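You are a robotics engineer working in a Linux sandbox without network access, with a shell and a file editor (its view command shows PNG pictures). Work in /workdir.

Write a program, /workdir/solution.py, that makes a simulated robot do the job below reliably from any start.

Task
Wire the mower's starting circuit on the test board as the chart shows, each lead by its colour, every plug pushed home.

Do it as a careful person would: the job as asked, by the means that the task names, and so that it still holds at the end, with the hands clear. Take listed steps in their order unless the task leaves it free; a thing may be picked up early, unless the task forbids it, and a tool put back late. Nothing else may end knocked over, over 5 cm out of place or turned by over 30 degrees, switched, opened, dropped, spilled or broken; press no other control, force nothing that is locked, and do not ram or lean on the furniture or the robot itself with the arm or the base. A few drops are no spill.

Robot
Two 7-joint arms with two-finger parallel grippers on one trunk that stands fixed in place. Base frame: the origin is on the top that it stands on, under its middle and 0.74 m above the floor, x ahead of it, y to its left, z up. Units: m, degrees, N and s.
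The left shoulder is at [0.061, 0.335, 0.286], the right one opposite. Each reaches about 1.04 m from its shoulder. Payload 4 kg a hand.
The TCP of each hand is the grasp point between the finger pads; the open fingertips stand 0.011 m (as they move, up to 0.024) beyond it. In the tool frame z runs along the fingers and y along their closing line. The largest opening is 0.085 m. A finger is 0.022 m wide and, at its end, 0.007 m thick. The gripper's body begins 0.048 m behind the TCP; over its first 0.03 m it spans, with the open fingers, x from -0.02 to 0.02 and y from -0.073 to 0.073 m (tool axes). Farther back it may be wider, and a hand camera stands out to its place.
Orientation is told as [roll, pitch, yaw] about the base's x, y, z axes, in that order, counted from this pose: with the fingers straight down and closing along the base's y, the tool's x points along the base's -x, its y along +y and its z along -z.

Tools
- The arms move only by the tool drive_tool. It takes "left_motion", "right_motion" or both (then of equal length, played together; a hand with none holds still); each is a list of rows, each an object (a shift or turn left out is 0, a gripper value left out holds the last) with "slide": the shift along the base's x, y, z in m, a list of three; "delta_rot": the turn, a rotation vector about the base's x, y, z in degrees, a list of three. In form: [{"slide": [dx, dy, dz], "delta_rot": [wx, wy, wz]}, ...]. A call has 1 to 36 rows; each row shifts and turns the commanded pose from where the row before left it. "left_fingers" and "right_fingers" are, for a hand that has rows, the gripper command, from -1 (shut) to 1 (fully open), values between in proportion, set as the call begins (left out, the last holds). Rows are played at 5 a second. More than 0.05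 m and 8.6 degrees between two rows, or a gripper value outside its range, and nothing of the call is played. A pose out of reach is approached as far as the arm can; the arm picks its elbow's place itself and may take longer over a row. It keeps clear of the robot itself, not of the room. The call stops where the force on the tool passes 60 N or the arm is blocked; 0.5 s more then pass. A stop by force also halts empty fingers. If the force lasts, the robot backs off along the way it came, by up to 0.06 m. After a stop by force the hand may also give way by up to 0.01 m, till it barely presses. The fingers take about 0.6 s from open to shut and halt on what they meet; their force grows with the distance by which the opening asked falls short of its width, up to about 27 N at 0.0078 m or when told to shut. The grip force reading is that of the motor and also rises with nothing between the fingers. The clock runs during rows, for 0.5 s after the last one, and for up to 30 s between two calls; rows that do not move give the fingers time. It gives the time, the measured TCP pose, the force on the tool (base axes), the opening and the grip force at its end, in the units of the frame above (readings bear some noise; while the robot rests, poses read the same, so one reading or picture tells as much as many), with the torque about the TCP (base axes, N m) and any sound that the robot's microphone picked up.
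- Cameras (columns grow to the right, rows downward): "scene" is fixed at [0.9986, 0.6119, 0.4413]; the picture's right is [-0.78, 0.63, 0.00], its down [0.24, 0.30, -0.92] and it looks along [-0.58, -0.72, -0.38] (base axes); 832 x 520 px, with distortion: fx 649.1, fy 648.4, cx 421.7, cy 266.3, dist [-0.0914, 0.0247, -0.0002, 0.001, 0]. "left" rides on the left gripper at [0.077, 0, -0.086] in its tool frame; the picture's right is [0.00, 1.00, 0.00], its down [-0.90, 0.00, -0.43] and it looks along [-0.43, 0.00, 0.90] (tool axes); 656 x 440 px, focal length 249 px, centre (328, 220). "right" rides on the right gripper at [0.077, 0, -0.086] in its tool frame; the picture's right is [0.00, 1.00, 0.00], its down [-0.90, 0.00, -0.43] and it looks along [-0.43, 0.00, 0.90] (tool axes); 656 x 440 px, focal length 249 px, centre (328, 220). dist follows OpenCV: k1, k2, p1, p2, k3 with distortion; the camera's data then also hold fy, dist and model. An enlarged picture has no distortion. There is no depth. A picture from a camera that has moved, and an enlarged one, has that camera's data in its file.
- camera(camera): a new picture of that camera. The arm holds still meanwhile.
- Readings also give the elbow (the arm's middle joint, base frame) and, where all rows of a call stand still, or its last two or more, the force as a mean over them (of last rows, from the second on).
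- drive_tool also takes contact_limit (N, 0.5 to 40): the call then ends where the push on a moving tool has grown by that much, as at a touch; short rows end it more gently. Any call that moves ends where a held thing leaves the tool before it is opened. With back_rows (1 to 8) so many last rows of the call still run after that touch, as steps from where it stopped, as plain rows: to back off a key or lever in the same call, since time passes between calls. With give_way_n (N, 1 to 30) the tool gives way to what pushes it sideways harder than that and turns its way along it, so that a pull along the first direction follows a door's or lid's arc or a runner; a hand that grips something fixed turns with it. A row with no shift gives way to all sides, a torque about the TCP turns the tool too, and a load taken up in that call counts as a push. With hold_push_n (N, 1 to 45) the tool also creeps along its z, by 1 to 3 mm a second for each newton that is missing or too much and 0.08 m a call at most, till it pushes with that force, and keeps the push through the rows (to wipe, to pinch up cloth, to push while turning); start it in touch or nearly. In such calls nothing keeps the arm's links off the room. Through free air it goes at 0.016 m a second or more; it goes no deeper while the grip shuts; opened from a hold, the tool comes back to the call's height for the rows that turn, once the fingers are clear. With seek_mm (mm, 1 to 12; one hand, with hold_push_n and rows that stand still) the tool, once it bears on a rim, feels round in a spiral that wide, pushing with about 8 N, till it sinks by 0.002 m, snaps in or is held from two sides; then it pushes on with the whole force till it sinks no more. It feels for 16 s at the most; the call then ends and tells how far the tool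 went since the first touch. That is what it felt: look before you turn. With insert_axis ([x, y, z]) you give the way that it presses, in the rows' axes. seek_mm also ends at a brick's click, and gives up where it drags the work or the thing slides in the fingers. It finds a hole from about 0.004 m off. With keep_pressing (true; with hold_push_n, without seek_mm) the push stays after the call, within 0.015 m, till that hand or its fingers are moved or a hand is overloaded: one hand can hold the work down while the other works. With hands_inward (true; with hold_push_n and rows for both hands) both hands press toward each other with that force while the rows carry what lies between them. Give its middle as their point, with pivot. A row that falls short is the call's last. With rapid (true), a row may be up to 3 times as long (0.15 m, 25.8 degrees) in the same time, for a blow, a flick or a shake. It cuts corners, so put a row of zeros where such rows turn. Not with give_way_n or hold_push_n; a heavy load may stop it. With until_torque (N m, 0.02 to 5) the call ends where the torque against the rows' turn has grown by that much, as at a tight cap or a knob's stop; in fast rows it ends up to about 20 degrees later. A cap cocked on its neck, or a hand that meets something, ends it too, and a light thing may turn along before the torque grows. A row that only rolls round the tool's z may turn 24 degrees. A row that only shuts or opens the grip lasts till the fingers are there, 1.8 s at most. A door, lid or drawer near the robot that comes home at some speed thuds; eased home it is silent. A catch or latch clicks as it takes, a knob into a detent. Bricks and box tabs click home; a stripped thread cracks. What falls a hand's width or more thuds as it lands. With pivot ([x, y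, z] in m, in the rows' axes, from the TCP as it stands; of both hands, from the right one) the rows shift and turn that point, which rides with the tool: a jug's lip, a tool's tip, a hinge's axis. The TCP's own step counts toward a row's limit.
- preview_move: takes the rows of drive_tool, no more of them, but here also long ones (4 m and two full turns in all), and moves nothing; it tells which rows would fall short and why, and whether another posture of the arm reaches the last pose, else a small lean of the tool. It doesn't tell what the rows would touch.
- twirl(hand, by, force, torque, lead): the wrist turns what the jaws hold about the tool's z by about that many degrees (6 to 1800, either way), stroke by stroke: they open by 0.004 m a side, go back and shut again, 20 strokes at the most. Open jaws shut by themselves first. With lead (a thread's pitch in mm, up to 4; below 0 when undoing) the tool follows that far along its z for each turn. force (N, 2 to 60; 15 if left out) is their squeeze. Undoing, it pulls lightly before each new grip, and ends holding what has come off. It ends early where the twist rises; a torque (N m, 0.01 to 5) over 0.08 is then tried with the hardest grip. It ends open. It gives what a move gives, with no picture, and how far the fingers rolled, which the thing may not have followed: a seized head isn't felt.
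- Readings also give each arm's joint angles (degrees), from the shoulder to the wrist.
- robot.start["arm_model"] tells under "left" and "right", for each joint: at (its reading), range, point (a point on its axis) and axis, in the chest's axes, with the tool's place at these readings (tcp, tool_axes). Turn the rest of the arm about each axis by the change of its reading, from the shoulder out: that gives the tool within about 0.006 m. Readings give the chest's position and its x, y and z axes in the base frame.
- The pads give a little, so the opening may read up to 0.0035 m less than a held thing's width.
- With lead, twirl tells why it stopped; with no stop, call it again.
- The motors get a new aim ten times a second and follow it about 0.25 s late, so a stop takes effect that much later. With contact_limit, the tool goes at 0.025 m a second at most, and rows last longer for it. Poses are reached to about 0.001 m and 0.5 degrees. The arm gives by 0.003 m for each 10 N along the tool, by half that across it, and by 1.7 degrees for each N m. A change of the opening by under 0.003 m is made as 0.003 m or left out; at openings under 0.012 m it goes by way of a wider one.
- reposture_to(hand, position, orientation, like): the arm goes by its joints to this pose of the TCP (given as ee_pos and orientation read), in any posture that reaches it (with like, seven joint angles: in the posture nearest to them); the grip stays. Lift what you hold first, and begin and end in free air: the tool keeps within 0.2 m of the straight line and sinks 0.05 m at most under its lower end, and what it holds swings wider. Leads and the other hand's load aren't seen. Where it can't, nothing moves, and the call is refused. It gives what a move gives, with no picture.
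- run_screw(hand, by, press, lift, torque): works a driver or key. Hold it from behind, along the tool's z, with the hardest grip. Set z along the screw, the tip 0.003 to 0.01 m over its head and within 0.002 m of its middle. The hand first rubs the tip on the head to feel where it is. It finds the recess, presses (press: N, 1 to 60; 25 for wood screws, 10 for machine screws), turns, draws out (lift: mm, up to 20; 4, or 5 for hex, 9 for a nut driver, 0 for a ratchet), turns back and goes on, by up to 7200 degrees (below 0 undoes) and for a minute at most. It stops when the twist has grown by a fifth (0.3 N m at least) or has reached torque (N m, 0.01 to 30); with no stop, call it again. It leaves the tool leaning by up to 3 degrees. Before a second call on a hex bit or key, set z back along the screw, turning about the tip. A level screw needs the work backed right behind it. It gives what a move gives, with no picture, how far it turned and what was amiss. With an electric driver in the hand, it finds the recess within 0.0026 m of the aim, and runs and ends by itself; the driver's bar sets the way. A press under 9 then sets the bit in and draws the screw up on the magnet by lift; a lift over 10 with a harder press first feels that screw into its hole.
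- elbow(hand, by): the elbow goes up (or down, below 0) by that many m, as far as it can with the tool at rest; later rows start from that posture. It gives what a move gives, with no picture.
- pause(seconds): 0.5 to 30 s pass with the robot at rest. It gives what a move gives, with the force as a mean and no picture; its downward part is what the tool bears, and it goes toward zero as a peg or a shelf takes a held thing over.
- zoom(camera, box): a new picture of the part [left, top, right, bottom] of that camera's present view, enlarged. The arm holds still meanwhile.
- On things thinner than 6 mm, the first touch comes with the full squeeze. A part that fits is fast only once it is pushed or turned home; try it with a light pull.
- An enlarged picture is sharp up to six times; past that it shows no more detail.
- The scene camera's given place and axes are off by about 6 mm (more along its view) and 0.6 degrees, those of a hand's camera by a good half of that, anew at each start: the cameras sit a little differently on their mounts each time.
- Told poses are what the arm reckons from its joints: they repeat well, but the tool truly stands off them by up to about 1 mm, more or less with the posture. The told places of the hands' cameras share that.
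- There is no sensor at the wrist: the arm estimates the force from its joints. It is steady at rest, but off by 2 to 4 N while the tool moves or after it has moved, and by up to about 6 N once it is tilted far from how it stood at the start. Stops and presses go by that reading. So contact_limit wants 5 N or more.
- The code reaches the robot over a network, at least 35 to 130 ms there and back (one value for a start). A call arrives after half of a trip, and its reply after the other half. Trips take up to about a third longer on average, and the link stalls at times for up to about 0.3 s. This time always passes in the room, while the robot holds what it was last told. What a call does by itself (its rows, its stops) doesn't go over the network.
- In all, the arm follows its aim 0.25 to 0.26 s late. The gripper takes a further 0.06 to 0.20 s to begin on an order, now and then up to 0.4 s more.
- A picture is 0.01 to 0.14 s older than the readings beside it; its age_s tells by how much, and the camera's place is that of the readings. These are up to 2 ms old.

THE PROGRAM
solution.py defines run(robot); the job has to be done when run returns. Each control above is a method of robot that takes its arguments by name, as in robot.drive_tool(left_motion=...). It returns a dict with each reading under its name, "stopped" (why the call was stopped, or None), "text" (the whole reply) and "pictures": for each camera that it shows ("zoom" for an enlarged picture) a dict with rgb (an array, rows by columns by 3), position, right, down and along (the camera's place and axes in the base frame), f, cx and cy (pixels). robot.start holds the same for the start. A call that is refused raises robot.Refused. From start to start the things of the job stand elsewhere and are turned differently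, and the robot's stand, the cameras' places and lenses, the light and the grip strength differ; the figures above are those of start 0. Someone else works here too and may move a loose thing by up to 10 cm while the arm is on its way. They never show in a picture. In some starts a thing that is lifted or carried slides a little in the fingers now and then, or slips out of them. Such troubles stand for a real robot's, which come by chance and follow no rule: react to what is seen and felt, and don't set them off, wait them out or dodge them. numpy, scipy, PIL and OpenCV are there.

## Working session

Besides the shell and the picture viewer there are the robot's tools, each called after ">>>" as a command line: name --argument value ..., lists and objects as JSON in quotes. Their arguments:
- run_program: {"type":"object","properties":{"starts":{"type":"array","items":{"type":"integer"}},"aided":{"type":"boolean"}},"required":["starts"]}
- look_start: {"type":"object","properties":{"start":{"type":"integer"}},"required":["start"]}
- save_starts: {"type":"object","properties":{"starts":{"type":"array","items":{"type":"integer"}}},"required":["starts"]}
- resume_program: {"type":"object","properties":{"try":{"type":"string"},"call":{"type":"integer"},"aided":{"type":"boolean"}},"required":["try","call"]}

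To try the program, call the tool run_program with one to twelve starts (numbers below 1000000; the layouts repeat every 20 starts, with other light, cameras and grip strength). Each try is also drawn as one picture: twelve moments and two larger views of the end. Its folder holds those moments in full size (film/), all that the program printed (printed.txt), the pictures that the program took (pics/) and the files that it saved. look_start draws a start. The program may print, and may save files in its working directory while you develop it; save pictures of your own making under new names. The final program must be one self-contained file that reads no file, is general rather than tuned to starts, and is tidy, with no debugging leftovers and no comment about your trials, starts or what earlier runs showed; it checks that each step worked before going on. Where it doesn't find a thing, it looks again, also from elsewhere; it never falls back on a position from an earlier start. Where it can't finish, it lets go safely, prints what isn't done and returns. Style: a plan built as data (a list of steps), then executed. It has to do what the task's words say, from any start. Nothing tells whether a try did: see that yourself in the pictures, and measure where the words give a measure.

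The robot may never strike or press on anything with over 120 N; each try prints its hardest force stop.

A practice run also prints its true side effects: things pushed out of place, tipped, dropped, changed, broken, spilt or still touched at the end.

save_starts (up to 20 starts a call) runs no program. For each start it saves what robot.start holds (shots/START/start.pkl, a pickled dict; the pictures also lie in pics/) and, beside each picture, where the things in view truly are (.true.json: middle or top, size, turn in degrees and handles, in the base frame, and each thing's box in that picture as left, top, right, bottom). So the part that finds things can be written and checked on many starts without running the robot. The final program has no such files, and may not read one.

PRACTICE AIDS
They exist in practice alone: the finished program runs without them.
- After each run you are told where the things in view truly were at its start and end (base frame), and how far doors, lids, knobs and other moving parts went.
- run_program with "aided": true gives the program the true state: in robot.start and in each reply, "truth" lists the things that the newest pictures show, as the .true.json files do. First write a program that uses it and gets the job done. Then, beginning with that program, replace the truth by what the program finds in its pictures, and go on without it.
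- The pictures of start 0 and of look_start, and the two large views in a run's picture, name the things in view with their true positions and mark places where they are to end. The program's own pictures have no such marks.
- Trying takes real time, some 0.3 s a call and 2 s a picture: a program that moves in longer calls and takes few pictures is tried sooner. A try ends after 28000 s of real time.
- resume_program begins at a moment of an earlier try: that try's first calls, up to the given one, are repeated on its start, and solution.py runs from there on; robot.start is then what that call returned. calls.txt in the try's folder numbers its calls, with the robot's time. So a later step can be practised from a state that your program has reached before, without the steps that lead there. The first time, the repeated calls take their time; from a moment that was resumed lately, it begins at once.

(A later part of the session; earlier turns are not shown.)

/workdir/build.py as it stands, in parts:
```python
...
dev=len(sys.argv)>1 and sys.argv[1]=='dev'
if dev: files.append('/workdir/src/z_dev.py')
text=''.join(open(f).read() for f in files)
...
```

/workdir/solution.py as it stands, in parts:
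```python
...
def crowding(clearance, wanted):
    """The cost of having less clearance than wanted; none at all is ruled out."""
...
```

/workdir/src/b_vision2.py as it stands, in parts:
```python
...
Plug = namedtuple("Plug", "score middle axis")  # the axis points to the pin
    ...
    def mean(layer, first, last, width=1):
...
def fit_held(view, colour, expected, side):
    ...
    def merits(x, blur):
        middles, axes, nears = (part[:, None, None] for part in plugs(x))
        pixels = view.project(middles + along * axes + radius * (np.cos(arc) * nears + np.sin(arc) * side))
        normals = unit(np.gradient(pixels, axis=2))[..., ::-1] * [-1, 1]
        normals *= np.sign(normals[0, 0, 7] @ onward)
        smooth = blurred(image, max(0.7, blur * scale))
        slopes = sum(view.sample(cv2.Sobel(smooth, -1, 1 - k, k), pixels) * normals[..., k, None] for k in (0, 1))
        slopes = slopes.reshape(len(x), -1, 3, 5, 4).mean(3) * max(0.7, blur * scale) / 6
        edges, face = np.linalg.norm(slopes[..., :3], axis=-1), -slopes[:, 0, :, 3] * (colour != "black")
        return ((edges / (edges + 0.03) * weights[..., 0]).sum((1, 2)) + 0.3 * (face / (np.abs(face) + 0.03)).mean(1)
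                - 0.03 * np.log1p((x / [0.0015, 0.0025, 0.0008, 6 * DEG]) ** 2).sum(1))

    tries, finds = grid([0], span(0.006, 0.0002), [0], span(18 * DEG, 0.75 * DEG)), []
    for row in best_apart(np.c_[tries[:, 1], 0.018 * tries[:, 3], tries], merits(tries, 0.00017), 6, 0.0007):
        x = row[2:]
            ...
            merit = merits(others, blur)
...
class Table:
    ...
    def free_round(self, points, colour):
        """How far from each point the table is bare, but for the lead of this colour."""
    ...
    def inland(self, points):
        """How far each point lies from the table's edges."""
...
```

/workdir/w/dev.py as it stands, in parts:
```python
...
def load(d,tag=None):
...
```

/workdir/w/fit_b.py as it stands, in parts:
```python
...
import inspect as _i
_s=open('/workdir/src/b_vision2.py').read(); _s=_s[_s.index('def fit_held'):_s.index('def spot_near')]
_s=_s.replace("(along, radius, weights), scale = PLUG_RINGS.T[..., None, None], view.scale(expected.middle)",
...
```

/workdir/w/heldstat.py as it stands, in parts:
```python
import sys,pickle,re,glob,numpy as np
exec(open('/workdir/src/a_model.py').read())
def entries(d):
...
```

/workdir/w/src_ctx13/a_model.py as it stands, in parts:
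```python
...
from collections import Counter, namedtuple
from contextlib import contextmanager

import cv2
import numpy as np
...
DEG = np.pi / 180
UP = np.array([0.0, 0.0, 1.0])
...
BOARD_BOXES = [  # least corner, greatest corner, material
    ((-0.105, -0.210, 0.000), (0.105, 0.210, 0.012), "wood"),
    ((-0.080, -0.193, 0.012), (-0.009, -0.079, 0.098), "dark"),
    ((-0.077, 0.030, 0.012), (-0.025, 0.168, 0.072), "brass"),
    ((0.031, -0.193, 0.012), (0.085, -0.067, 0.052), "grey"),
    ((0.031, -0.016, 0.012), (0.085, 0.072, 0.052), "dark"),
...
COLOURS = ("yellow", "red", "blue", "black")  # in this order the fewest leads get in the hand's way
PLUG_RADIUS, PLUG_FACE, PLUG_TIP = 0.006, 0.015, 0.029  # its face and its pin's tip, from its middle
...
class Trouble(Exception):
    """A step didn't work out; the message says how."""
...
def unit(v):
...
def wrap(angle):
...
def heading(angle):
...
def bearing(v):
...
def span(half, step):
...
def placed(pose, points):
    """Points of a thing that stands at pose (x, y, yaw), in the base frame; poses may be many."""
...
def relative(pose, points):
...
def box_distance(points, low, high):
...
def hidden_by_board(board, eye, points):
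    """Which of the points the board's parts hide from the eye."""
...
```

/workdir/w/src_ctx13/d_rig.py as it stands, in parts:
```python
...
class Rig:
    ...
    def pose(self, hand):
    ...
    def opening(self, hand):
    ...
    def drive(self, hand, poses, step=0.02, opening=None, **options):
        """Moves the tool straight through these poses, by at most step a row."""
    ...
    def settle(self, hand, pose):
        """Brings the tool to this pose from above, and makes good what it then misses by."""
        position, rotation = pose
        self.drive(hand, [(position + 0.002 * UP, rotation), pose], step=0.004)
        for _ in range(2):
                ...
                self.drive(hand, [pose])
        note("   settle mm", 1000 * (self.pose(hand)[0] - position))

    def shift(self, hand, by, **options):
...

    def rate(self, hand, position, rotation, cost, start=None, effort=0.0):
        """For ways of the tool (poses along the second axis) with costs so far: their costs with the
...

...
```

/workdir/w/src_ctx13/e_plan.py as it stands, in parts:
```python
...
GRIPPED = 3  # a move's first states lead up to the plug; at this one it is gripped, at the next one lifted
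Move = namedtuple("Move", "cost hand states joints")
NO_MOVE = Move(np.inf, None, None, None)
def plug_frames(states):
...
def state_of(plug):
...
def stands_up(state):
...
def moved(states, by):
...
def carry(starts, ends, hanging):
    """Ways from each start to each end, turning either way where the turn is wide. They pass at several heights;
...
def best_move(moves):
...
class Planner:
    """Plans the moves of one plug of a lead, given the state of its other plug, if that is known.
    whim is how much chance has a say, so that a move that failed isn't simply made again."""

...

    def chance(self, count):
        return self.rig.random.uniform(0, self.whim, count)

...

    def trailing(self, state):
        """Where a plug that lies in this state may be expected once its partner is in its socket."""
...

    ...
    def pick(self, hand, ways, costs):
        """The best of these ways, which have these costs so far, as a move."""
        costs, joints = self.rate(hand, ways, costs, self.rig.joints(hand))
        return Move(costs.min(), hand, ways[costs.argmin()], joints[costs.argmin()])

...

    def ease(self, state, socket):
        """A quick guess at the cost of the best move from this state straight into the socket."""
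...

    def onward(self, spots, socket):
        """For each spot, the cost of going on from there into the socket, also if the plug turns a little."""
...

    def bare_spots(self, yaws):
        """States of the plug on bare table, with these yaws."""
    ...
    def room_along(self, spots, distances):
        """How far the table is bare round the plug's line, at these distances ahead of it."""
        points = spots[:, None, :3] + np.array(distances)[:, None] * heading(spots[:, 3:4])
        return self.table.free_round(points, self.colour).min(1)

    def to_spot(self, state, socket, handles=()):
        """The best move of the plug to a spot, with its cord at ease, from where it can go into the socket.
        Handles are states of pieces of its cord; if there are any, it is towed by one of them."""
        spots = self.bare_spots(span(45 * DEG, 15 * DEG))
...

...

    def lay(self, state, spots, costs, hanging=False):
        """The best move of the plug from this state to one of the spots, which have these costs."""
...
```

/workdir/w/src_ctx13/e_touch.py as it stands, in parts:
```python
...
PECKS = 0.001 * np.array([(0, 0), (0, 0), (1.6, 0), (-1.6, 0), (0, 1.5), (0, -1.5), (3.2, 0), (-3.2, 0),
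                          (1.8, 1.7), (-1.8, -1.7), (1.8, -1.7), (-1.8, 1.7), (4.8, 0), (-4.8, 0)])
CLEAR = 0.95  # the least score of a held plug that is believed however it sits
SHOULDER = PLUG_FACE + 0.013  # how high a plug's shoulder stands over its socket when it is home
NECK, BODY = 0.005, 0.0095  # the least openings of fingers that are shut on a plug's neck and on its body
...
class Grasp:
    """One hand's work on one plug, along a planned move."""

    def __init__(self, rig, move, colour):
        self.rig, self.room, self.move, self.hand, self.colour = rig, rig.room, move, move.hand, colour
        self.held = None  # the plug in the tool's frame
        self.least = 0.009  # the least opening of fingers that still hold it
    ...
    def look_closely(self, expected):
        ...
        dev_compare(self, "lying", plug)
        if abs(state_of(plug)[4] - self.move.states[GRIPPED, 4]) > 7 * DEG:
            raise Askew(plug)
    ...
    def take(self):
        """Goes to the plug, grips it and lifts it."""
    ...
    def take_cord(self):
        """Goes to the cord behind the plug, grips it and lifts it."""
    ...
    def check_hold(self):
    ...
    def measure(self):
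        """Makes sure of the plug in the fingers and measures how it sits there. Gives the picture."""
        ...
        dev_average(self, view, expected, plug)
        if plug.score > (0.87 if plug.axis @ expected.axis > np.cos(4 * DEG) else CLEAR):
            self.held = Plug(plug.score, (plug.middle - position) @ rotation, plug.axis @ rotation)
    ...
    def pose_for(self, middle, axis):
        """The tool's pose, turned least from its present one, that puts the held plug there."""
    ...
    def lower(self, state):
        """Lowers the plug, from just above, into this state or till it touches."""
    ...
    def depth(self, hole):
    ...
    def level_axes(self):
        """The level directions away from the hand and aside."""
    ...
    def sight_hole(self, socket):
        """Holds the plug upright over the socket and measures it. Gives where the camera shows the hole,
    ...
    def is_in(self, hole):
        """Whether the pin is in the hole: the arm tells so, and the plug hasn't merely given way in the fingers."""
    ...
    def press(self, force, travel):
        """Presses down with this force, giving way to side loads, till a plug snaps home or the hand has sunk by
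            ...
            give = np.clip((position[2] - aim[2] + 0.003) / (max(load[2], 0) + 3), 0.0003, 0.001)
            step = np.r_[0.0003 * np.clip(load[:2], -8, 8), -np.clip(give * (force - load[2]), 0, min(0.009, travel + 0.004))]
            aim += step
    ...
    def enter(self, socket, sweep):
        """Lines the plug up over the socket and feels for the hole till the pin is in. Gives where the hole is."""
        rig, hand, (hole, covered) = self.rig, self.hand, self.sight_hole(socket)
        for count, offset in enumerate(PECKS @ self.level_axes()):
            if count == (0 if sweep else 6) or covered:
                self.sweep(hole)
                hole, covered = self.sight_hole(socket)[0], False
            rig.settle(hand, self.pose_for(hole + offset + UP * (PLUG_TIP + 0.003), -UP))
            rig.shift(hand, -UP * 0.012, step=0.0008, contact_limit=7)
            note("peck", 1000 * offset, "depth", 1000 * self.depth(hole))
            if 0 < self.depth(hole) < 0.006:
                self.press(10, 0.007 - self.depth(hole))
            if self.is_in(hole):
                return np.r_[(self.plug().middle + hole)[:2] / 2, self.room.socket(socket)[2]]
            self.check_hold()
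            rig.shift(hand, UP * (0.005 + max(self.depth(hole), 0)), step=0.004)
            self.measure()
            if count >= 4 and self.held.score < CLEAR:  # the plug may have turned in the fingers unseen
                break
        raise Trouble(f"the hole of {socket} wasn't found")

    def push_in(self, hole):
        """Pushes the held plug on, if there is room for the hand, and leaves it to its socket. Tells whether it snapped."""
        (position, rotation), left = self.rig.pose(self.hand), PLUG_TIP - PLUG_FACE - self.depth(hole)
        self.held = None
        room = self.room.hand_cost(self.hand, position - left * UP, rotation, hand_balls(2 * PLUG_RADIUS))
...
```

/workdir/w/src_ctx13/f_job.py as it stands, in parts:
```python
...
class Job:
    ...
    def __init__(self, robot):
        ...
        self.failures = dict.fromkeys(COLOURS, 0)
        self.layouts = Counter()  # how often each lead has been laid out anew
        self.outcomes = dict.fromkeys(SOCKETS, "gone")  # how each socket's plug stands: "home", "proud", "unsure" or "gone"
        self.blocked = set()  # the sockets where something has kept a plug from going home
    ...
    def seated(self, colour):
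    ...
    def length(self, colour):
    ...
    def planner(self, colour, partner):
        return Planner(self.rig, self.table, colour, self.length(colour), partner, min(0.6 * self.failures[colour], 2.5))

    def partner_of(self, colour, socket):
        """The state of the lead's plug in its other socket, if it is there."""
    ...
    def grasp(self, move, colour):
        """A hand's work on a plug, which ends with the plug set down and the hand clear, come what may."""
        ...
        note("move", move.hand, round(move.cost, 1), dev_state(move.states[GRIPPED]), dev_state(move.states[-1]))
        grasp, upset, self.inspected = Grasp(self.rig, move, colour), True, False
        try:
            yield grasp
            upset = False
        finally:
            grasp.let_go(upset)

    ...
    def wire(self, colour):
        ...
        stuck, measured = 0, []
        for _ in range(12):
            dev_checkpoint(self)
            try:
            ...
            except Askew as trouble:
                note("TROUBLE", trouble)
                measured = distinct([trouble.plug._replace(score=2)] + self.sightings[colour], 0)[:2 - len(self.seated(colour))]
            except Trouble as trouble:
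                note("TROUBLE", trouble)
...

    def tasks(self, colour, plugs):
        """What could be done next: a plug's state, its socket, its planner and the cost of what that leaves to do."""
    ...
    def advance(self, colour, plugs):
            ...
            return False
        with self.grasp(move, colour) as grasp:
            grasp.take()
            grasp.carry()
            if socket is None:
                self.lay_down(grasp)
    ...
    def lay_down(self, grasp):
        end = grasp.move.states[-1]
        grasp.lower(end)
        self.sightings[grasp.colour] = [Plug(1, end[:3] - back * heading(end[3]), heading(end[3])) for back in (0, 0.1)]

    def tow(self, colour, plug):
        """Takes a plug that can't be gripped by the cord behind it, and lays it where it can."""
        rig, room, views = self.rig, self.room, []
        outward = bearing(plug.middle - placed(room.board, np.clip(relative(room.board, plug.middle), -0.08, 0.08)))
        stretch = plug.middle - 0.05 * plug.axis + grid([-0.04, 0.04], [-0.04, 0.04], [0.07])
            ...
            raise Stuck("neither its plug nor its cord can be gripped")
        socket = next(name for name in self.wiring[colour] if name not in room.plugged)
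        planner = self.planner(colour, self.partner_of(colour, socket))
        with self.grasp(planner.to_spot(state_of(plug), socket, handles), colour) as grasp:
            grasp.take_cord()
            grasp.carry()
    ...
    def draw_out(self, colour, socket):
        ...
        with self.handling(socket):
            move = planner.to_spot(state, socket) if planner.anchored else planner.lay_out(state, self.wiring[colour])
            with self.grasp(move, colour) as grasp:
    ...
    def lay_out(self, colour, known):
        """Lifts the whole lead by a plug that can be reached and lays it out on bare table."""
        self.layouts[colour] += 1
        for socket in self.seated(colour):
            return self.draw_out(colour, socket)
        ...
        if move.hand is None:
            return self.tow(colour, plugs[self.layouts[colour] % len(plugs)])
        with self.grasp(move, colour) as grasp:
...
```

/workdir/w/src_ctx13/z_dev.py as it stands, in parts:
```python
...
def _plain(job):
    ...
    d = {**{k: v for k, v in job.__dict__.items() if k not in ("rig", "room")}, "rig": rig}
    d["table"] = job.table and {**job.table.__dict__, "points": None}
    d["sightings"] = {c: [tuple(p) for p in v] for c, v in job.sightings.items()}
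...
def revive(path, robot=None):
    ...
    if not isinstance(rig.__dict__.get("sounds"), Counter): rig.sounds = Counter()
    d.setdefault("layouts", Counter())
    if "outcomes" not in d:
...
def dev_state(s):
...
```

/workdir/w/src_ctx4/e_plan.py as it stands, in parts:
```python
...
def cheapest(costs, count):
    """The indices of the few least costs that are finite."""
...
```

```bash
cd /workdir; python3 - <<'E'
def edit(p,pairs):
    s=open(p).read()
    for a,b in pairs:
        assert s.count(a)==1,(p,s.count(a),a[:70])
        s=s.replace(a,b)
    open(p,'w').write(s)
def between(p,a,b):
    s=open(p).read(); i=s.index(a); return s[i:s.index(b,i)]

p='src/b_vision2.py'
edit(p,[(between(p,"        edges, face = np.linalg.norm(slopes","    tries, finds"),
'''        edges, face = np.linalg.norm(slopes[..., :3], axis=-1), -slopes[:, 0, :, 3]
        face = 0.5 if colour == "black" else (face / (np.abs(face) + 0.03)).mean(1)  # where its colour ends
        return ((edges / (edges + 0.03) * weights[..., 0]).sum((1, 2)) + 0.3 * face
                - 0.03 * np.log1p((x / [0.0015, 0.0025, 0.0008, 6 * DEG]) ** 2).sum(1))

''')])

p='src/d_rig.py'
edit(p,[(between(p,"        self.drive(hand, [(position + 0.002 * UP, rotation), pose], step=0.004)","        note(\"   settle"),
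'''        stopped = self.drive(hand, [(position + 0.002 * UP, rotation), pose], step=0.004, contact_limit=14)["stopped"]
        for _ in range(2):
            if not stopped and np.linalg.norm(self.pose(hand)[0] - position) > 0.0006:
                self.drive(hand, [pose])
'''),('note("   settle mm", 1000 * (self.pose(hand)[0] - position))','note("   settle mm", 1000 * (self.pose(hand)[0] - position), stopped or "")')])

p='src/e_touch.py'
edit(p,[
(between(p,"PECKS = ","SHOULDER = "),
'''PECKS = 0.001 * np.array([(0, 0), (0, 0), (1.6, 0), (-1.6, 0), (0, 1.5), (0, -1.5), (3.2, 0)])
FAIR, CLEAR = 0.9, 1.0  # the least scores of a held plug that is believed where it is expected, and however it sits
'''),
("def __init__(self, rig, move, colour):\n        self.rig, self.room, self.move, self.hand, self.colour = rig, rig.room, move, move.hand, colour\n",
 "def __init__(self, rig, move, colour, leeway):\n        self.rig, self.room, self.move, self.hand, self.colour = rig, rig.room, move, move.hand, colour\n        self.leeway = leeway  # by how much the plug's pitch may differ from what the move supposes\n"),
("self.move.states[GRIPPED, 4]) > 7 * DEG:","self.move.states[GRIPPED, 4]) > self.leeway:"),
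("        if plug.score > (0.87 if plug.axis @ expected.axis > np.cos(4 * DEG) else CLEAR):",
 "        if plug.score > (FAIR if expected.score < 0.5 or plug.axis @ expected.axis > np.cos(4 * DEG) else CLEAR):"),
("min(0.009, travel + 0.004))]","min(0.009, travel + 0.004, 0.0005 * force))]"),
(between(p,"        rig, hand, (hole, covered) = self.rig, self.hand, self.sight_hole(socket)","    def push_in"),
'''        rig, hand, (hole, covered) = self.rig, self.hand, self.sight_hole(socket)
        sweep, swept, first = sweep or covered, False, self.held
        for count, offset in enumerate(PECKS @ self.level_axes()):
            if sweep:
                self.sweep(hole)
                hole, swept = self.sight_hole(socket)[0], True
            rig.settle(hand, self.pose_for(hole + offset + UP * (PLUG_TIP + 0.003), -UP))
            rig.shift(hand, -UP * 0.012, step=0.0008, contact_limit=7)
            note("peck", 1000 * offset, "depth", 1000 * self.depth(hole))
            sweep = self.depth(hole) < -0.0025  # something lies on the socket
            if 0 < self.depth(hole) < 0.006:
                self.press(10, 0.007 - self.depth(hole))
            if self.is_in(hole):
                return np.r_[(self.plug().middle + hole)[:2] / 2, self.room.socket(socket)[2]]
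            self.check_hold()
            rig.shift(hand, UP * (0.005 + max(self.depth(hole), 0)), step=0.004)
            self.measure()
            loosened = self.held.axis @ first.axis < np.cos(12 * DEG) or rig.opening(hand) < 0.0105
            if loosened or (sweep and swept) or (count >= 3 and self.held.score < CLEAR):
                break
        raise Trouble(f"the hole of {socket} wasn't found")

''')])

p='src/e_plan.py'
edit(p,[
(between(p,"    whim is how much chance","    def chance"),
'''    So that a move that failed isn't simply made again, those moves are shunned, and chance has a say by whim."""

    def __init__(self, rig, table, colour, length, partner, failed, whim):
        self.rig, self.room, self.table, self.colour = rig, rig.room, table, colour
        self.length, self.partner, self.failed, self.whim = length, partner, failed, whim
        self.anchored = partner is not None and stands_up(partner)

'''),
(between(p,"    def trailing","    def rate"),
'''    def aftermath(self, firsts, seconds, socket):
        """The cost of where a loose lead's second plug is dragged to as its first one goes into the socket.
        The nearer of the two is drawn round toward the socket; the farther one slides back after its cord."""
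        hole, board = self.room.socket(socket), self.room.board
        away = (seconds[..., :3] - hole) * [1, 1, 0]
        distance = np.linalg.norm(away, axis=-1, keepdims=True)
        nearer = distance < np.linalg.norm(firsts[..., :2] - hole[:2], axis=-1, keepdims=True)
        slide = np.where(nearer, 0.09, np.clip(1.3 * (distance - 0.47 * self.length), 0.02, 0.15))
        slide = np.maximum(slide, distance + 0.1 - self.length) * unit(2 * unit(away) + ~nearer * heading(seconds[..., 3]))
        rest = relative(board, seconds[..., :3] - slide)
        gap, behind = box_distance(rest, *BOARD_BOXES[0][:2]), np.clip(-1 - rest[..., 0] / 0.06, 0, 1)
        over_a_part = hidden_by_board(board, hole + 0.005 * UP, hole + 0.005 * UP + away)
        return 12 * crowding(np.maximum(gap, 0), 0.07) + 8 * behind + 8 * over_a_part

'''),
('''        costs, joints = self.rate(hand, ways, costs, self.rig.joints(hand))
''','''        for move in self.failed:
            change = ways[:, -1] - move.states[-1]
            alike = (np.linalg.norm(change[:, :3], axis=1) < 0.03) & (np.abs(wrap(change[:, 3])) < 20 * DEG)
            costs = costs + alike * (move.hand == hand) * (1 + (np.abs(change[:, 5:7]).sum(1) < DEG))
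        costs, joints = self.rate(hand, ways, costs, self.rig.joints(hand))
'''),
(between(p,"    def ease(","    def onward"),""),
(between(p,"    def to_spot","    def lay(self"),
'''    def spots_at_ease(self, state, socket):
        """Spots for the free plug of an anchored lead, with its cord at ease, and their costs up to the socket."""
        spots = self.bare_spots(np.arange(24) * 15 * DEG)
        slant = np.abs(wrap(spots[:, 3] - bearing(spots[:, :3] - self.partner[:3])))
        turn = slant if stands_up(state) else np.abs(wrap(spots[:, 3] - state[3]))  # a cord undoes a wide turn
        costs = 2 * np.minimum(slant, turn) ** 2 + 0.25 * turn ** 4 + 2 * np.linalg.norm(spots[:, :3] - state[:3], axis=1)
        shortfall = self.shortfall(spots)
        costs += 10 * np.abs(shortfall + 0.02) + crowding(0.005 - shortfall, 0.01) + self.cramping(spots)
        best = cheapest(costs, 1000)
        return spots[best], costs[best] + self.onward(spots[best], socket)

    def spots_nearby(self, state, sockets):
        """Spots to which a loose lead can be shifted by this plug, its other one going most of the way with it,
        and their costs up to the first socket."""
        spots = self.bare_spots(state[3] + span(15 * DEG, 15 * DEG))
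        mates = self.partner + (spots - state) * [0.75, 0.75, 0, 1, 0, 0, 0, 0]
        costs = 12 * np.linalg.norm(spots[:, :3] - state[:3], axis=1) + 4 * (spots[:, 3] - state[3]) ** 2
        costs += sum(self.cramping(states) + 5 * crowding(self.table.inland(states[:, :3]) - 0.02, 0.06) for states in (spots, mates))
        totals = np.full(len(spots), np.inf)
        for firsts, seconds in (spots, mates), (mates, spots):
            for socket in sockets:
                so_far = costs + self.aftermath(firsts, seconds, socket)
                best = cheapest(np.where(so_far + 1 < totals.min(), so_far, np.inf), 150)
                totals[best] = np.minimum(totals[best], so_far[best] + self.onward(firsts[best], socket))
        return spots, totals

    def to_spot(self, state, sockets, handles=()):
        """The best move of the plug to a spot from where its lead goes well into these free sockets.
        Handles are states of pieces of its cord; if there are any, it is towed by one of them."""
        spots, costs = self.spots_at_ease(state, sockets[0]) if self.anchored else self.spots_nearby(state, sockets)
        if not handles:
            return self.lay(state, spots, costs)
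        moves, turns = [], plug_frames(spots) @ plug_frames(state).T
        for handle in handles:
            ends = spots + np.c_[turns @ (handle - state)[:3], np.tile((handle - state)[3:], (len(spots), 1))]
            moves.append(self.lay(handle, ends, costs + wrap(spots[:, 3] - state[3]) ** 2 + 20 * np.linalg.norm((handle - state)[:3])))
        return best_move(moves)

    def lay_out(self, state, sockets):
        """The best move that lifts the whole lead by this plug and lays it out on bare table."""
        spots = self.bare_spots(np.arange(24) * 15 * DEG)
        far_ends = moved(spots, -0.72 * self.length * heading(spots[:, 3])) + np.pi * np.eye(8)[3]
        costs = 6 * crowding(self.room_along(spots, np.linspace(-0.24, 0.03, 10)) - 0.01, 0.07)
        costs += 60 * np.maximum(-0.02 - relative(self.room.board, far_ends[:, :3])[:, 0], 0)
        best = cheapest(costs, 1500)
        spots, far_ends, costs = spots[best], far_ends[best], costs[best]
        onward = [np.minimum(self.onward(spots, socket), 8) + self.aftermath(spots, far_ends, socket) for socket in sockets]
        return self.lay(state, spots, costs + 0.5 * np.min(onward, 0), hanging=True)

'''),
('''        return self.table.free_round(points, self.colour).min(1)
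''','''        return self.table.free_round(points, self.colour).min(1)

    def cramping(self, spots):
        return 2 * crowding(self.room_along(spots, [-0.04, -0.015, 0.015]) - 0.012, 0.035)
'''),
])

p='src/f_job.py'
edit(p,[
('''        self.layouts = Counter()  # how often each lead has been laid out anew
''','''        self.failed = []  # the moves that have gone wrong with a plug in the fingers
        self.shifts = Counter()  # how often each lead has been laid down in another place
        self.askew = 0  # how often in a row a plug has turned out to lie otherwise than was thought
'''),
("self.length(colour), partner, min(0.6 * self.failures[colour], 2.5))","self.length(colour), partner, self.failed, min(0.6 * self.failures[colour], 2.5))"),
('''        grasp, upset, self.inspected = Grasp(self.rig, move, colour), True, False
        try:
            yield grasp
            upset = False
        finally:
''','''        grasp, upset, self.inspected = Grasp(self.rig, move, colour, (7 + 6 * self.askew) * DEG), True, False
        try:
            yield grasp
            upset, self.askew = False, 0
        finally:
            self.failed += [move] * (upset and bool(grasp.trail))
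'''),
('''                note("TROUBLE", trouble)
                measured = ''','''                note("TROUBLE", trouble)
                self.askew += 1
                measured = '''),
("for _ in range(12):\n            dev_checkpoint","for _ in range(14):\n            dev_checkpoint"),
(between(p,"    def tasks(","        with self.grasp(move, colour) as grasp:\n            grasp.take()\n            grasp.carry()\n            if socket is None"),
'''    def free_sockets(self, colour):
        return [name for name in self.wiring[colour] if name not in self.room.plugged]

    def planner_for(self, colour, plugs, plug):
        """The planner for one of the lead's loose plugs."""
        mate = plugs[-1] if plug is plugs[0] else plugs[0]
        return self.planner(colour, self.partner_of(colour, None) if self.seated(colour) else state_of(mate))

    def options(self, colour, plugs):
        """What could be done next with the lead's loose plugs: the cost beside the move's own, the socket,
        or None where the plug is only laid in a better place, and how to plan the move."""
        free, options = self.free_sockets(colour), []
        for plug in plugs:
            planner, state = self.planner_for(colour, plugs, plug), state_of(plug)
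            for socket in free:
                toll = 0.0 if planner.anchored else planner.aftermath(state, planner.partner, socket) + planner.chance(1)[0]
                options.append((toll, socket, partial(planner.to_socket, state, socket)))
            toll = 1.0 if planner.anchored else 0.5 + 2 * self.shifts[colour]
            options.append((toll, None, partial(planner.to_spot, state, free)))
        return sorted(options, key=lambda option: (option[1] is None, option[0]))

    def advance(self, colour, plugs):
        """Puts one more plug of the lead into its socket, or lays it where that can be done better. Tells which."""
        least, move, socket = np.inf, NO_MOVE, None
        for toll, name, plan in self.options(colour, plugs):
            if toll + (1.0 if name else 4.5) < least:  # no move costs less
                option = plan()
                note("   option", name, round(toll, 1), round(option.cost, 1), option.hand)
                if toll + option.cost < least:
                    least, move, socket = toll + option.cost, option, name
        if move.hand is None:
            self.tow(colour, plugs)
            return False
'''),
('''        grasp.lower(end)
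''','''        grasp.lower(end)
        self.shifts[grasp.colour] += 1
'''),
('''    def tow(self, colour, plug):
        """Takes a plug that can't be gripped by the cord behind it, and lays it where it can."""
        rig, room, views = self.rig, self.room, []
''','''    def tow(self, colour, plugs):
        """Where none of these plugs can be gripped: takes one by the cord behind it, and lays it where it can."""
        rig, room, plug, views = self.rig, self.room, plugs[self.failures[colour] % len(plugs)], []
'''),
(between(p,"        socket = next(name for name in self.wiring[colour] if name not in room.plugged)","            grasp.take_cord()"),
'''        move = self.planner_for(colour, plugs, plug).to_spot(state_of(plug), self.free_sockets(colour), handles)
        with self.grasp(move, colour) as grasp:
'''),
("planner.to_spot(state, socket) if planner.anchored","planner.to_spot(state, [socket]) if planner.anchored"),
("        self.layouts[colour] += 1\n",""),
("self.tow(colour, plugs[self.layouts[colour] % len(plugs)])","self.tow(colour, plugs)"),
])
edit('src/a_model.py',[("from contextlib import contextmanager\n","from contextlib import contextmanager\nfrom functools import partial\n")])
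edit('src/z_dev.py',[('d.setdefault("layouts", Counter())','d.setdefault("shifts", Counter()); d.setdefault("askew", 0); d["failed"] = [Move(*m) for m in d.get("failed", [])]'),
 ('    d["table"] = job.table and','    d["failed"] = [tuple(m) for m in job.failed]\n    d["table"] = job.table and')])
E
python3 build.py dev; grep -n "layouts\|\.ease\|trailing" solution.py
cat > w/t52.py <<'E'
import sys,time,os
os.chdir('/workdir/w')
exec(open('/workdir/w/dev.py').read().split("if __name__")[0])
note=lambda *a:None
best=pickle.load(open('/workdir/w/cps.pkl','rb'))
best[9]='runs/040_start709/state_80.pkl'
part=int(sys.argv[1]); only=sys.argv[2:]
for k in sorted(best):
    if k%2!=part: continue
    _,job=revive('/workdir/'+best[k]); room=job.room; room.plugged=set()
    if k==9: job.sightings['blue']=[Plug(1,placed(room.board,p),heading(np.array(y*DEG))) for p,y in (((.146,.156,.006),5),((.142,.204,.006),5))]
    for colour in COLOURS:
        plugs=job.sightings[colour]; names=job.wiring[colour]
        if len(plugs)==2 and (not only or colour in only):
            t=time.time(); least=np.inf; out=[]
            for toll,name,plan in job.options(colour,plugs):
                if toll+(1.0 if name else 4.5)<least:
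                    m=plan(); st=plan.args[0]; loc=relative(room.board,st[:3]); inner=abs(loc[1])<=min(abs(relative(room.board,p.middle)[1]) for p in plugs)+1e-6
                    e=''
                    if m.hand: 
                        l=relative(room.board,m.states[-1][:3]); e=f"{m.hand[0]}{wrap(m.states[-1][3])/DEG:.0f}"+('' if name else f" ({loc[0]*1000:.0f},{loc[1]*1000:.0f})y{st[3]/DEG:.0f}>({l[0]*1000:.0f},{l[1]*1000:.0f})")
                    out.append((toll+m.cost,f"{'in ' if inner else 'out'} {name.split()[1] if name else 'SHIFT'} {toll:.1f}+{m.cost:.1f} {e}"))
                    least=min(least,toll+m.cost)
            print(f"{k:2} {colour:6} {time.time()-t:4.1f}s",' | '.join(s for _,s in sorted(out)),flush=True)
        room.plugged|=set(names)
        job.table.bare|=job.table.leads[colour]
E
export OMP_NUM_THREADS=1; (python3 w/t52.py 0 > w/o0.txt & python3 w/t52.py 1 > w/o1.txt; wait); cat w/o0.txt w/o1.txt | sort -k2,2 -k1,1n
```

```text
 0 black   0.9s in  - 0.0+2.3 r-105
 1 black   0.4s in  - 0.0+3.1 r-30
 2 black   1.1s in  - 0.0+1.2 r15
 3 black   1.3s in  - 0.1+2.4 r30
 4 black   1.2s in  - 0.0+2.3 r-105
 5 black   0.7s in  - 2.3+2.0 r15
 6 black   1.0s in  - 0.0+1.8 r15
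 7 black   1.2s in  - 0.0+1.8 r30
 8 black   2.5s in  SHIFT 0.5+1.3 r9 (158,-189)y9>(120,-280) | in  - 5.8+2.0 r15
 9 black   1.0s in  - 0.0+1.7 r15
10 black   3.2s in  SHIFT 0.5+1.5 r-21 (18,-252)y-21>(-20,-340) | out - 12.0+1.5 r15 | out - 12.0+1.6 r15 | in  - 0.0+inf  | in  - 12.0+inf 
11 black   1.1s in  - 0.0+2.9 r-105
12 black   0.1s in  - 0.0+2.8 l30
13 black   1.0s in  - 0.0+2.4 r-105
14 black   1.1s in  - 0.0+1.7 r30
15 black   1.7s in  - 0.0+1.7 r30
16 black   0.9s in  - 0.0+2.2 r30
17 black   1.5s in  - 0.0+1.7 r30
18 black   1.3s in  - 0.0+1.8 r15
19 black   1.4s in  - 0.0+1.5 r30
 0 blue    0.8s in  OUT 0.1+1.7 r-30
 1 blue    1.2s in  OUT 0.1+1.6 r-15
 2 blue    3.9s out SHIFT 0.5+3.4 l-17 (166,215)y-17>(20,340) | out OUT 12.0+2.4 l60 | in  OUT 12.0+inf 
 3 blue    1.1s in  OUT 0.0+1.4 r-15
 4 blue    3.6s out SHIFT 0.5+2.5 l19 (136,234)y19>(100,400) | out OUT 12.0+2.0 l75 | in  OUT 12.0+2.2 l60
 5 blue    0.3s in  OUT 0.0+3.1 l30
 6 blue    0.5s in  OUT 0.0+2.6 l30
 7 blue    2.9s out SHIFT 0.5+3.1 l6 (3,287)y6>(140,360) | out OUT 12.0+2.7 l45 | in  OUT 0.2+inf 
 8 blue    0.7s in  OUT 0.3+2.5 l15
 9 blue    2.7s in  SHIFT 0.5+3.5 r5 (146,156)y5>(40,300) | out OUT 12.0+2.1 l60 | in  OUT 12.0+inf 
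10 blue    0.3s in  OUT 0.8+3.8 l15
11 blue    1.5s in  OUT 1.3+2.2 r-15
12 blue    3.4s out SHIFT 0.5+2.5 l-7 (155,211)y8>(100,340) | out OUT 12.0+1.9 l90 | in  OUT 12.0+2.2 l75
13 blue    0.7s in  OUT 1.3+2.6 r-15 | out OUT 2.9+1.7 r-15
14 blue    1.1s in  OUT 1.9+2.2 l30 | out OUT 2.7+1.9 l30
15 blue    3.3s in  SHIFT 0.5+2.3 l22 (134,256)y37>(60,320) | in  OUT 5.4+2.4 l45
16 blue    2.9s out SHIFT 0.5+2.1 r10 (131,266)y10>(60,340) | in  OUT 6.3+2.5 l45
17 blue    0.8s in  OUT 0.0+1.8 l15
18 blue    2.3s in  OUT 1.4+2.5 l0
19 blue    0.8s in  OUT 1.8+2.2 l15
 0 red     2.5s out + 0.0+2.1 r60 | in  + 0.0+2.4 r60
 1 red     2.6s out + 0.0+2.0 r60 | in  + 0.0+2.4 r75
 2 red     2.7s out + 0.0+2.0 r30 | in  + 0.0+2.2 r30
 3 red     1.9s out + 0.0+2.7 r75 | in  + 0.0+2.8 r-30
 4 red     2.6s out + 0.0+2.3 r75 | in  + 0.0+2.5 r75
 5 red     2.6s out + 0.0+1.8 r15 | in  + 0.0+2.1 r15
 6 red     1.1s in  + 0.0+1.4 r30
 7 red     2.3s in  + 0.0+1.8 r15 | out + 0.3+1.5 r15
 8 red     2.4s out + 0.0+1.7 r15 | in  + 0.4+2.0 r15
 9 red     2.2s out + 0.0+1.9 r30 | in  + 0.0+2.0 r30
10 red     2.3s out + 0.0+1.7 r15 | in  + 0.0+1.9 r15
11 red     2.4s out + 0.0+2.1 r60 | in  + 0.0+2.5 r60
12 red     2.2s out + 0.0+2.5 r75 | in  + 0.0+2.9 r105
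13 red     1.8s out + 0.0+2.6 r75 | in  + 0.0+2.8 r-30
14 red     2.4s out + 0.0+1.6 r15 | in  + 0.0+1.9 r15
15 red     3.4s in  SHIFT 0.5+4.0 r-14 (10,-235)y1>(-60,-280) | out + 12.0+1.4 r30 | in  + 0.4+inf 
16 red     1.2s out + 0.0+1.7 r15
17 red     1.5s out + 0.7+1.7 r15
18 red     2.9s out + 0.0+1.9 r30 | in  + 0.0+2.2 r30
19 red     1.6s in  + 0.0+2.0 r30
 0 yellow  2.1s out COIL 0.0+2.1 r-15 | in  COIL 0.0+2.3 r-15
 1 yellow  2.8s out COIL 0.0+2.5 r-15 | in  COIL 0.0+2.5 r-30
 2 yellow  3.1s in  COIL 0.0+3.7 l45 | out COIL 2.0+2.8 r-30
 3 yellow  3.2s out COIL 0.0+2.0 r-15 | in  COIL 0.0+2.2 r-15
 4 yellow  3.0s in  COIL 0.0+2.2 r-30 | out COIL 0.5+1.9 r-30
 5 yellow  2.8s out SHIFT 0.5+2.9 l27 (133,299)y27>(120,460) | out START 5.1+3.7 l105
 6 yellow  2.7s out COIL 0.0+2.9 r-30 | in  COIL 0.0+3.3 r-30
 7 yellow  2.8s out COIL 0.0+2.9 r-15 | in  COIL 0.0+3.9 r-15
 8 yellow  1.6s out COIL 0.0+3.2 r-15 | in  COIL 1.4+3.5 l45
 9 yellow  1.3s out COIL 0.0+3.0 l45 | in  COIL 0.0+3.2 l45
10 yellow  2.9s out COIL 0.0+3.0 r-15 | in  COIL 0.0+3.7 r-15
11 yellow  6.1s out SHIFT 0.5+4.2 l-20 (25,380)y-35>(-60,400) | in  COIL 2.6+2.4 r-30 | in  SHIFT 0.5+5.4 r-20 (-2,341)y-35>(-60,360) | out COIL 1.9+4.2 l-120
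12 yellow  1.0s out COIL 0.0+3.3 l-90
13 yellow  1.9s out COIL 0.0+3.4 l-120 | in  COIL 0.0+3.8 l-120
14 yellow  1.9s out COIL 0.0+3.0 r-30 | in  COIL 0.0+3.3 l45
15 yellow  3.2s out COIL 0.0+2.6 r-15 | in  COIL 0.0+2.9 r-15
16 yellow  1.7s in  COIL 0.0+2.7 r-30
17 yellow  1.9s in  COIL 0.0+2.9 r-45
18 yellow  2.7s out COIL 0.0+2.9 r-30 | in  COIL 0.0+3.3 r-30
19 yellow  3.1s out COIL 0.0+2.8 r-30 | in  COIL 0.0+3.2 r-30
```

```bash
cd /workdir; cat > w/t53.py <<'E'
import sys,time,os
os.chdir('/workdir/w')
exec(open('/workdir/w/dev.py').read().split("if __name__")[0])
note=lambda *a:None
best=pickle.load(open('/workdir/w/cps.pkl','rb'))
_,job=revive('/workdir/'+best[8]); room=job.room
plugs=job.sightings['black']
for p in plugs:
    pl=job.planner_for('black',plugs,p); st=state_of(p)
    spots,costs=pl.spots_nearby(st,job.wiring['black'])
    for i in cheapest(costs,3): print(relative(room.board,st[:3]),relative(room.board,spots[i,:3]),costs[i], np.linalg.norm(spots[i,:3]-st[:3]))
    m=pl.lay(st,spots,costs); print(m.cost, [dev_state(s) for s in m.states[3:]])
E
python3 w/t53.py
```

```text
[ 0.1582 -0.1887  0.0057] [ 0.12  -0.28   0.006] 1.261235465602679 0.09896095379894886
[ 0.1582 -0.1887  0.0057] [ 0.12  -0.26   0.006] 1.3307675596229624 0.08087982795206357
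[ 0.1582 -0.1887  0.0057] [ 0.14  -0.28   0.006] 1.346860762023098 0.09308884435667207
1.3252609351712081 [[0.371, -0.688, 0.006, 9.0, 1.0, 0.0, 0.0, 0.0], [0.371, -0.688, 0.046, 9.0, 1.0, 0.0, 0.0, 0.0], [0.37, -0.691, 0.056, 9.0, 1.0, 0.0, 0.0, 0.0], [0.363, -0.708, 0.056, 9.0, 1.0, 0.0, 0.0, 0.0], [0.355, -0.725, 0.056, 9.0, 1.0, 0.0, 0.0, 0.0], [0.348, -0.742, 0.056, 9.0, 1.0, 0.0, 0.0, 0.0], [0.341, -0.759, 0.056, 9.0, 0.0, 0.0, 0.0, 0.0], [0.334, -0.776, 0.051, 9.0, 0.0, 0.0, 0.0, 0.0], [0.333, -0.779, 0.046, 9.0, 0.0, 0.0, 0.0, 0.0], [0.333, -0.779, 0.006, 9.0, 0.0, 0.0, 0.0, 0.0]]
[ 0.1632 -0.2361  0.0057] [ 0.14  -0.34   0.006] 1.3890651663799736 0.1064968843535549
[ 0.1632 -0.2361  0.0057] [ 0.14  -0.36   0.006] 1.5893024789557657 0.12609198858795034
[ 0.1632 -0.2361  0.0057] [ 0.14  -0.34   0.006] 1.6285699045591626 0.1064968843535549
1.4545163124866693 [[0.376, -0.735, 0.006, 7.0, -1.0, 0.0, 0.0, 0.0], [0.376, -0.735, 0.046, 7.0, -1.0, 0.0, 0.0, 0.0], [0.375, -0.739, 0.056, 7.0, -1.0, 0.0, 0.0, 0.0], [0.371, -0.758, 0.056, 7.0, -1.0, 0.0, 0.0, 0.0], [0.367, -0.777, 0.056, 7.0, -0.0, 0.0, 0.0, 0.0], [0.362, -0.797, 0.056, 7.0, -0.0, 0.0, 0.0, 0.0], [0.358, -0.816, 0.056, 7.0, -0.0, 0.0, 0.0, 0.0], [0.354, -0.835, 0.051, 7.0, -0.0, 0.0, 0.0, 0.0], [0.353, -0.839, 0.046, 7.0, 0.0, 0.0, 0.0, 0.0], [0.353, -0.839, 0.006, 7.0, 0.0, 0.0, 0.0, 0.0]]
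```

```bash
cd /workdir; cat > w/ed.py <<'E'
def edit(p,pairs):
    s=open(p).read()
    for a,b in pairs:
        assert s.count(a)==1,(p,s.count(a),a[:70])
        s=s.replace(a,b)
    open(p,'w').write(s)
def between(p,a,b):
    s=open(p).read(); i=s.index(a); return s[i:s.index(b,i)]
E
python3 - <<'E'
exec(open('w/ed.py').read())
edit('src/e_plan.py',[('''        costs = 12 * np.linalg.norm(spots[:, :3] - state[:3], axis=1) + 4 * (spots[:, 3] - state[3]) ** 2
''','''        shifts, turns = (spots - state)[:, :3], (spots - state)[:, 3]
        costs = 12 * np.linalg.norm(shifts, axis=1) + 25 * np.maximum(-shifts @ heading(state[3]), 0) + 4 * turns ** 2
''')])
edit('src/f_job.py',[('''            toll = 1.0 if planner.anchored else 0.5 + 2 * self.shifts[colour]
            options.append((toll, None, partial(planner.to_spot, state, free)))
        return sorted(options, key=lambda option: (option[1] is None, option[0]))
''','''            options.append((3.5 + self.shifts[colour], None, partial(planner.to_spot, state, free)))
        return sorted(options, key=lambda option: option[0])
'''),("            if toll + (1.0 if name else 4.5) < least:  # no move costs less","            if toll + 1 < least:  # hardly a move costs less")])
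E
sed -i 's/if toll+(1.0 if name else 4.5)<least/if toll+1<least/' w/t52.py; export OMP_NUM_THREADS=1; (python3 w/t52.py 0 > w/o0.txt & python3 w/t52.py 1 > w/o1.txt; wait); cat w/o0.txt w/o1.txt | sort -k2,2 -k1,1n | grep SHIFT
```

```text
 8 black   3.6s in  SHIFT 3.5+2.2 r9 (158,-189)y9>(140,-280) | out SHIFT 3.5+2.4 r7 (163,-236)y7>(140,-340)
10 black   3.2s in  SHIFT 3.5+1.5 r-21 (18,-252)y-21>(0,-360) | out SHIFT 3.5+2.3 r-22 (-1,-296)y-22>(140,-320) | in  - 0.0+inf 
 2 blue    5.9s out SHIFT 3.5+4.9 l-17 (166,215)y-17>(160,320) | in  SHIFT 3.5+6.0 r-32 (152,169)y-17>(140,260)
 4 blue    4.7s out SHIFT 3.5+2.5 l19 (136,234)y19>(100,400) | in  SHIFT 3.5+2.9 l17 (152,190)y17>(140,320)
 7 blue    4.7s out SHIFT 3.5+3.1 l6 (3,287)y6>(140,360) | in  SHIFT 3.5+3.1 l-9 (8,239)y6>(0,340) | in  OUT 0.2+inf 
 9 blue    5.3s out SHIFT 3.5+3.8 l-10 (142,204)y5>(120,340) | in  SHIFT 3.5+4.2 r-10 (146,156)y5>(120,320)
10 blue    5.0s in  OUT 0.8+3.8 l15 | out SHIFT 3.5+3.0 l-1 (71,283)y-1>(140,400) | in  SHIFT 3.5+3.3 r-1 (70,235)y-1>(100,320)
12 blue    5.1s out SHIFT 3.5+2.7 l8 (155,211)y8>(140,360) | in  SHIFT 3.5+3.1 l7 (162,164)y7>(140,360)
15 blue    4.9s in  SHIFT 3.5+2.3 r22 (134,256)y37>(80,340) | out SHIFT 3.5+2.4 r37 (104,294)y37>(40,420)
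16 blue    5.4s in  SHIFT 3.5+3.2 l10 (139,219)y10>(120,420) | out SHIFT 3.5+3.5 r10 (131,266)y10>(60,340)
15 red     4.0s in  SHIFT 3.5+4.4 r16 (10,-235)y1>(140,-380) | out SHIFT 3.5+5.0 r16 (11,-283)y1>(-40,-320) | in  + 0.4+inf 
 5 yellow  6.0s out SHIFT 3.5+2.9 l27 (133,299)y27>(120,460) | in  SHIFT 3.5+3.2 l27 (155,256)y27>(120,360) | out START 5.1+3.7 l105
11 yellow  6.1s in  COIL 2.6+2.4 r-30 | out COIL 1.9+4.2 l-120 | out SHIFT 3.5+6.2 l-20 (25,380)y-35>(-40,400) | in  SHIFT 3.5+6.9 r-20 (-2,341)y-35>(-60,360)
```

```bash
cd /workdir; python3 - <<'E'
exec(open('w/ed.py').read())
edit('src/e_plan.py',[('''        costs = 12 * np.linalg.norm(shifts, axis=1) + 25 * np.maximum(-shifts @ heading(state[3]), 0) + 4 * turns ** 2
''','''        pushes = np.maximum(shifts @ np.c_[-heading(state[3]), unit((self.partner - state)[:3])], 0)  # a cord wants pulling
        costs = 12 * np.linalg.norm(shifts, axis=1) + 25 * pushes.sum(1) + 4 * turns ** 2
''')])
E
export OMP_NUM_THREADS=1; (python3 w/t52.py 0 > w/o0.txt & python3 w/t52.py 1 > w/o1.txt; wait); cat w/o0.txt w/o1.txt | sort -k2,2 -k1,1n | grep SHIFT; sed -i 's/^DEV_LIMIT = .*/DEV_LIMIT = 5/' src/z_dev.py; python3 build.py dev
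```

```text
 8 black   3.6s out SHIFT 3.5+2.4 r7 (163,-236)y7>(140,-340) | in  SHIFT 3.5+4.0 r24 (158,-189)y9>(140,-260)
10 black   3.7s out SHIFT 3.5+2.5 r-22 (-1,-296)y-22>(140,-360) | in  SHIFT 3.5+2.8 r-6 (18,-252)y-21>(120,-320) | in  - 0.0+inf 
 2 blue    5.2s out SHIFT 3.5+4.9 l-17 (166,215)y-17>(160,320) | in  SHIFT 3.5+8.1 r-32 (152,169)y-17>(140,260)
 4 blue    5.0s out SHIFT 3.5+2.5 l19 (136,234)y19>(100,400) | in  SHIFT 3.5+6.1 l17 (152,190)y17>(140,320)
 7 blue    4.8s out SHIFT 3.5+3.1 l6 (3,287)y6>(140,360) | in  SHIFT 3.5+4.1 l-9 (8,239)y6>(120,280) | in  OUT 0.2+inf 
 9 blue    5.3s out SHIFT 3.5+3.8 l-10 (142,204)y5>(120,340) | in  SHIFT 3.5+8.0 r-10 (146,156)y5>(120,280)
10 blue    5.2s in  OUT 0.8+3.8 l15 | out SHIFT 3.5+3.0 l-1 (71,283)y-1>(140,400) | in  SHIFT 3.5+5.0 l-16 (70,235)y-1>(40,260)
12 blue    5.2s out SHIFT 3.5+2.7 l8 (155,211)y8>(140,360) | in  SHIFT 3.5+7.4 l-8 (162,164)y7>(140,300)
15 blue    4.8s out SHIFT 3.5+2.4 r37 (104,294)y37>(40,420) | in  SHIFT 3.5+4.5 r22 (134,256)y37>(140,340)
16 blue    4.7s out SHIFT 3.5+3.5 r10 (131,266)y10>(60,340) | in  SHIFT 3.5+6.0 l-5 (139,219)y10>(60,260)
15 red     4.2s out SHIFT 3.5+5.0 r16 (11,-283)y1>(-40,-320) | in  SHIFT 3.5+6.7 r16 (10,-235)y1>(-0,-260) | in  + 0.4+inf 
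 5 yellow  5.4s out SHIFT 3.5+2.9 l27 (133,299)y27>(120,460) | out START 5.1+3.7 l105 | in  SHIFT 3.5+5.6 l27 (155,256)y27>(140,360)
11 yellow  6.2s in  COIL 2.6+2.4 r-30 | out COIL 1.9+4.2 l-120 | out SHIFT 3.5+6.7 l-20 (25,380)y-35>(-40,400) | in  SHIFT 3.5+6.9 r-20 (-2,341)y-35>(-60,360)
```

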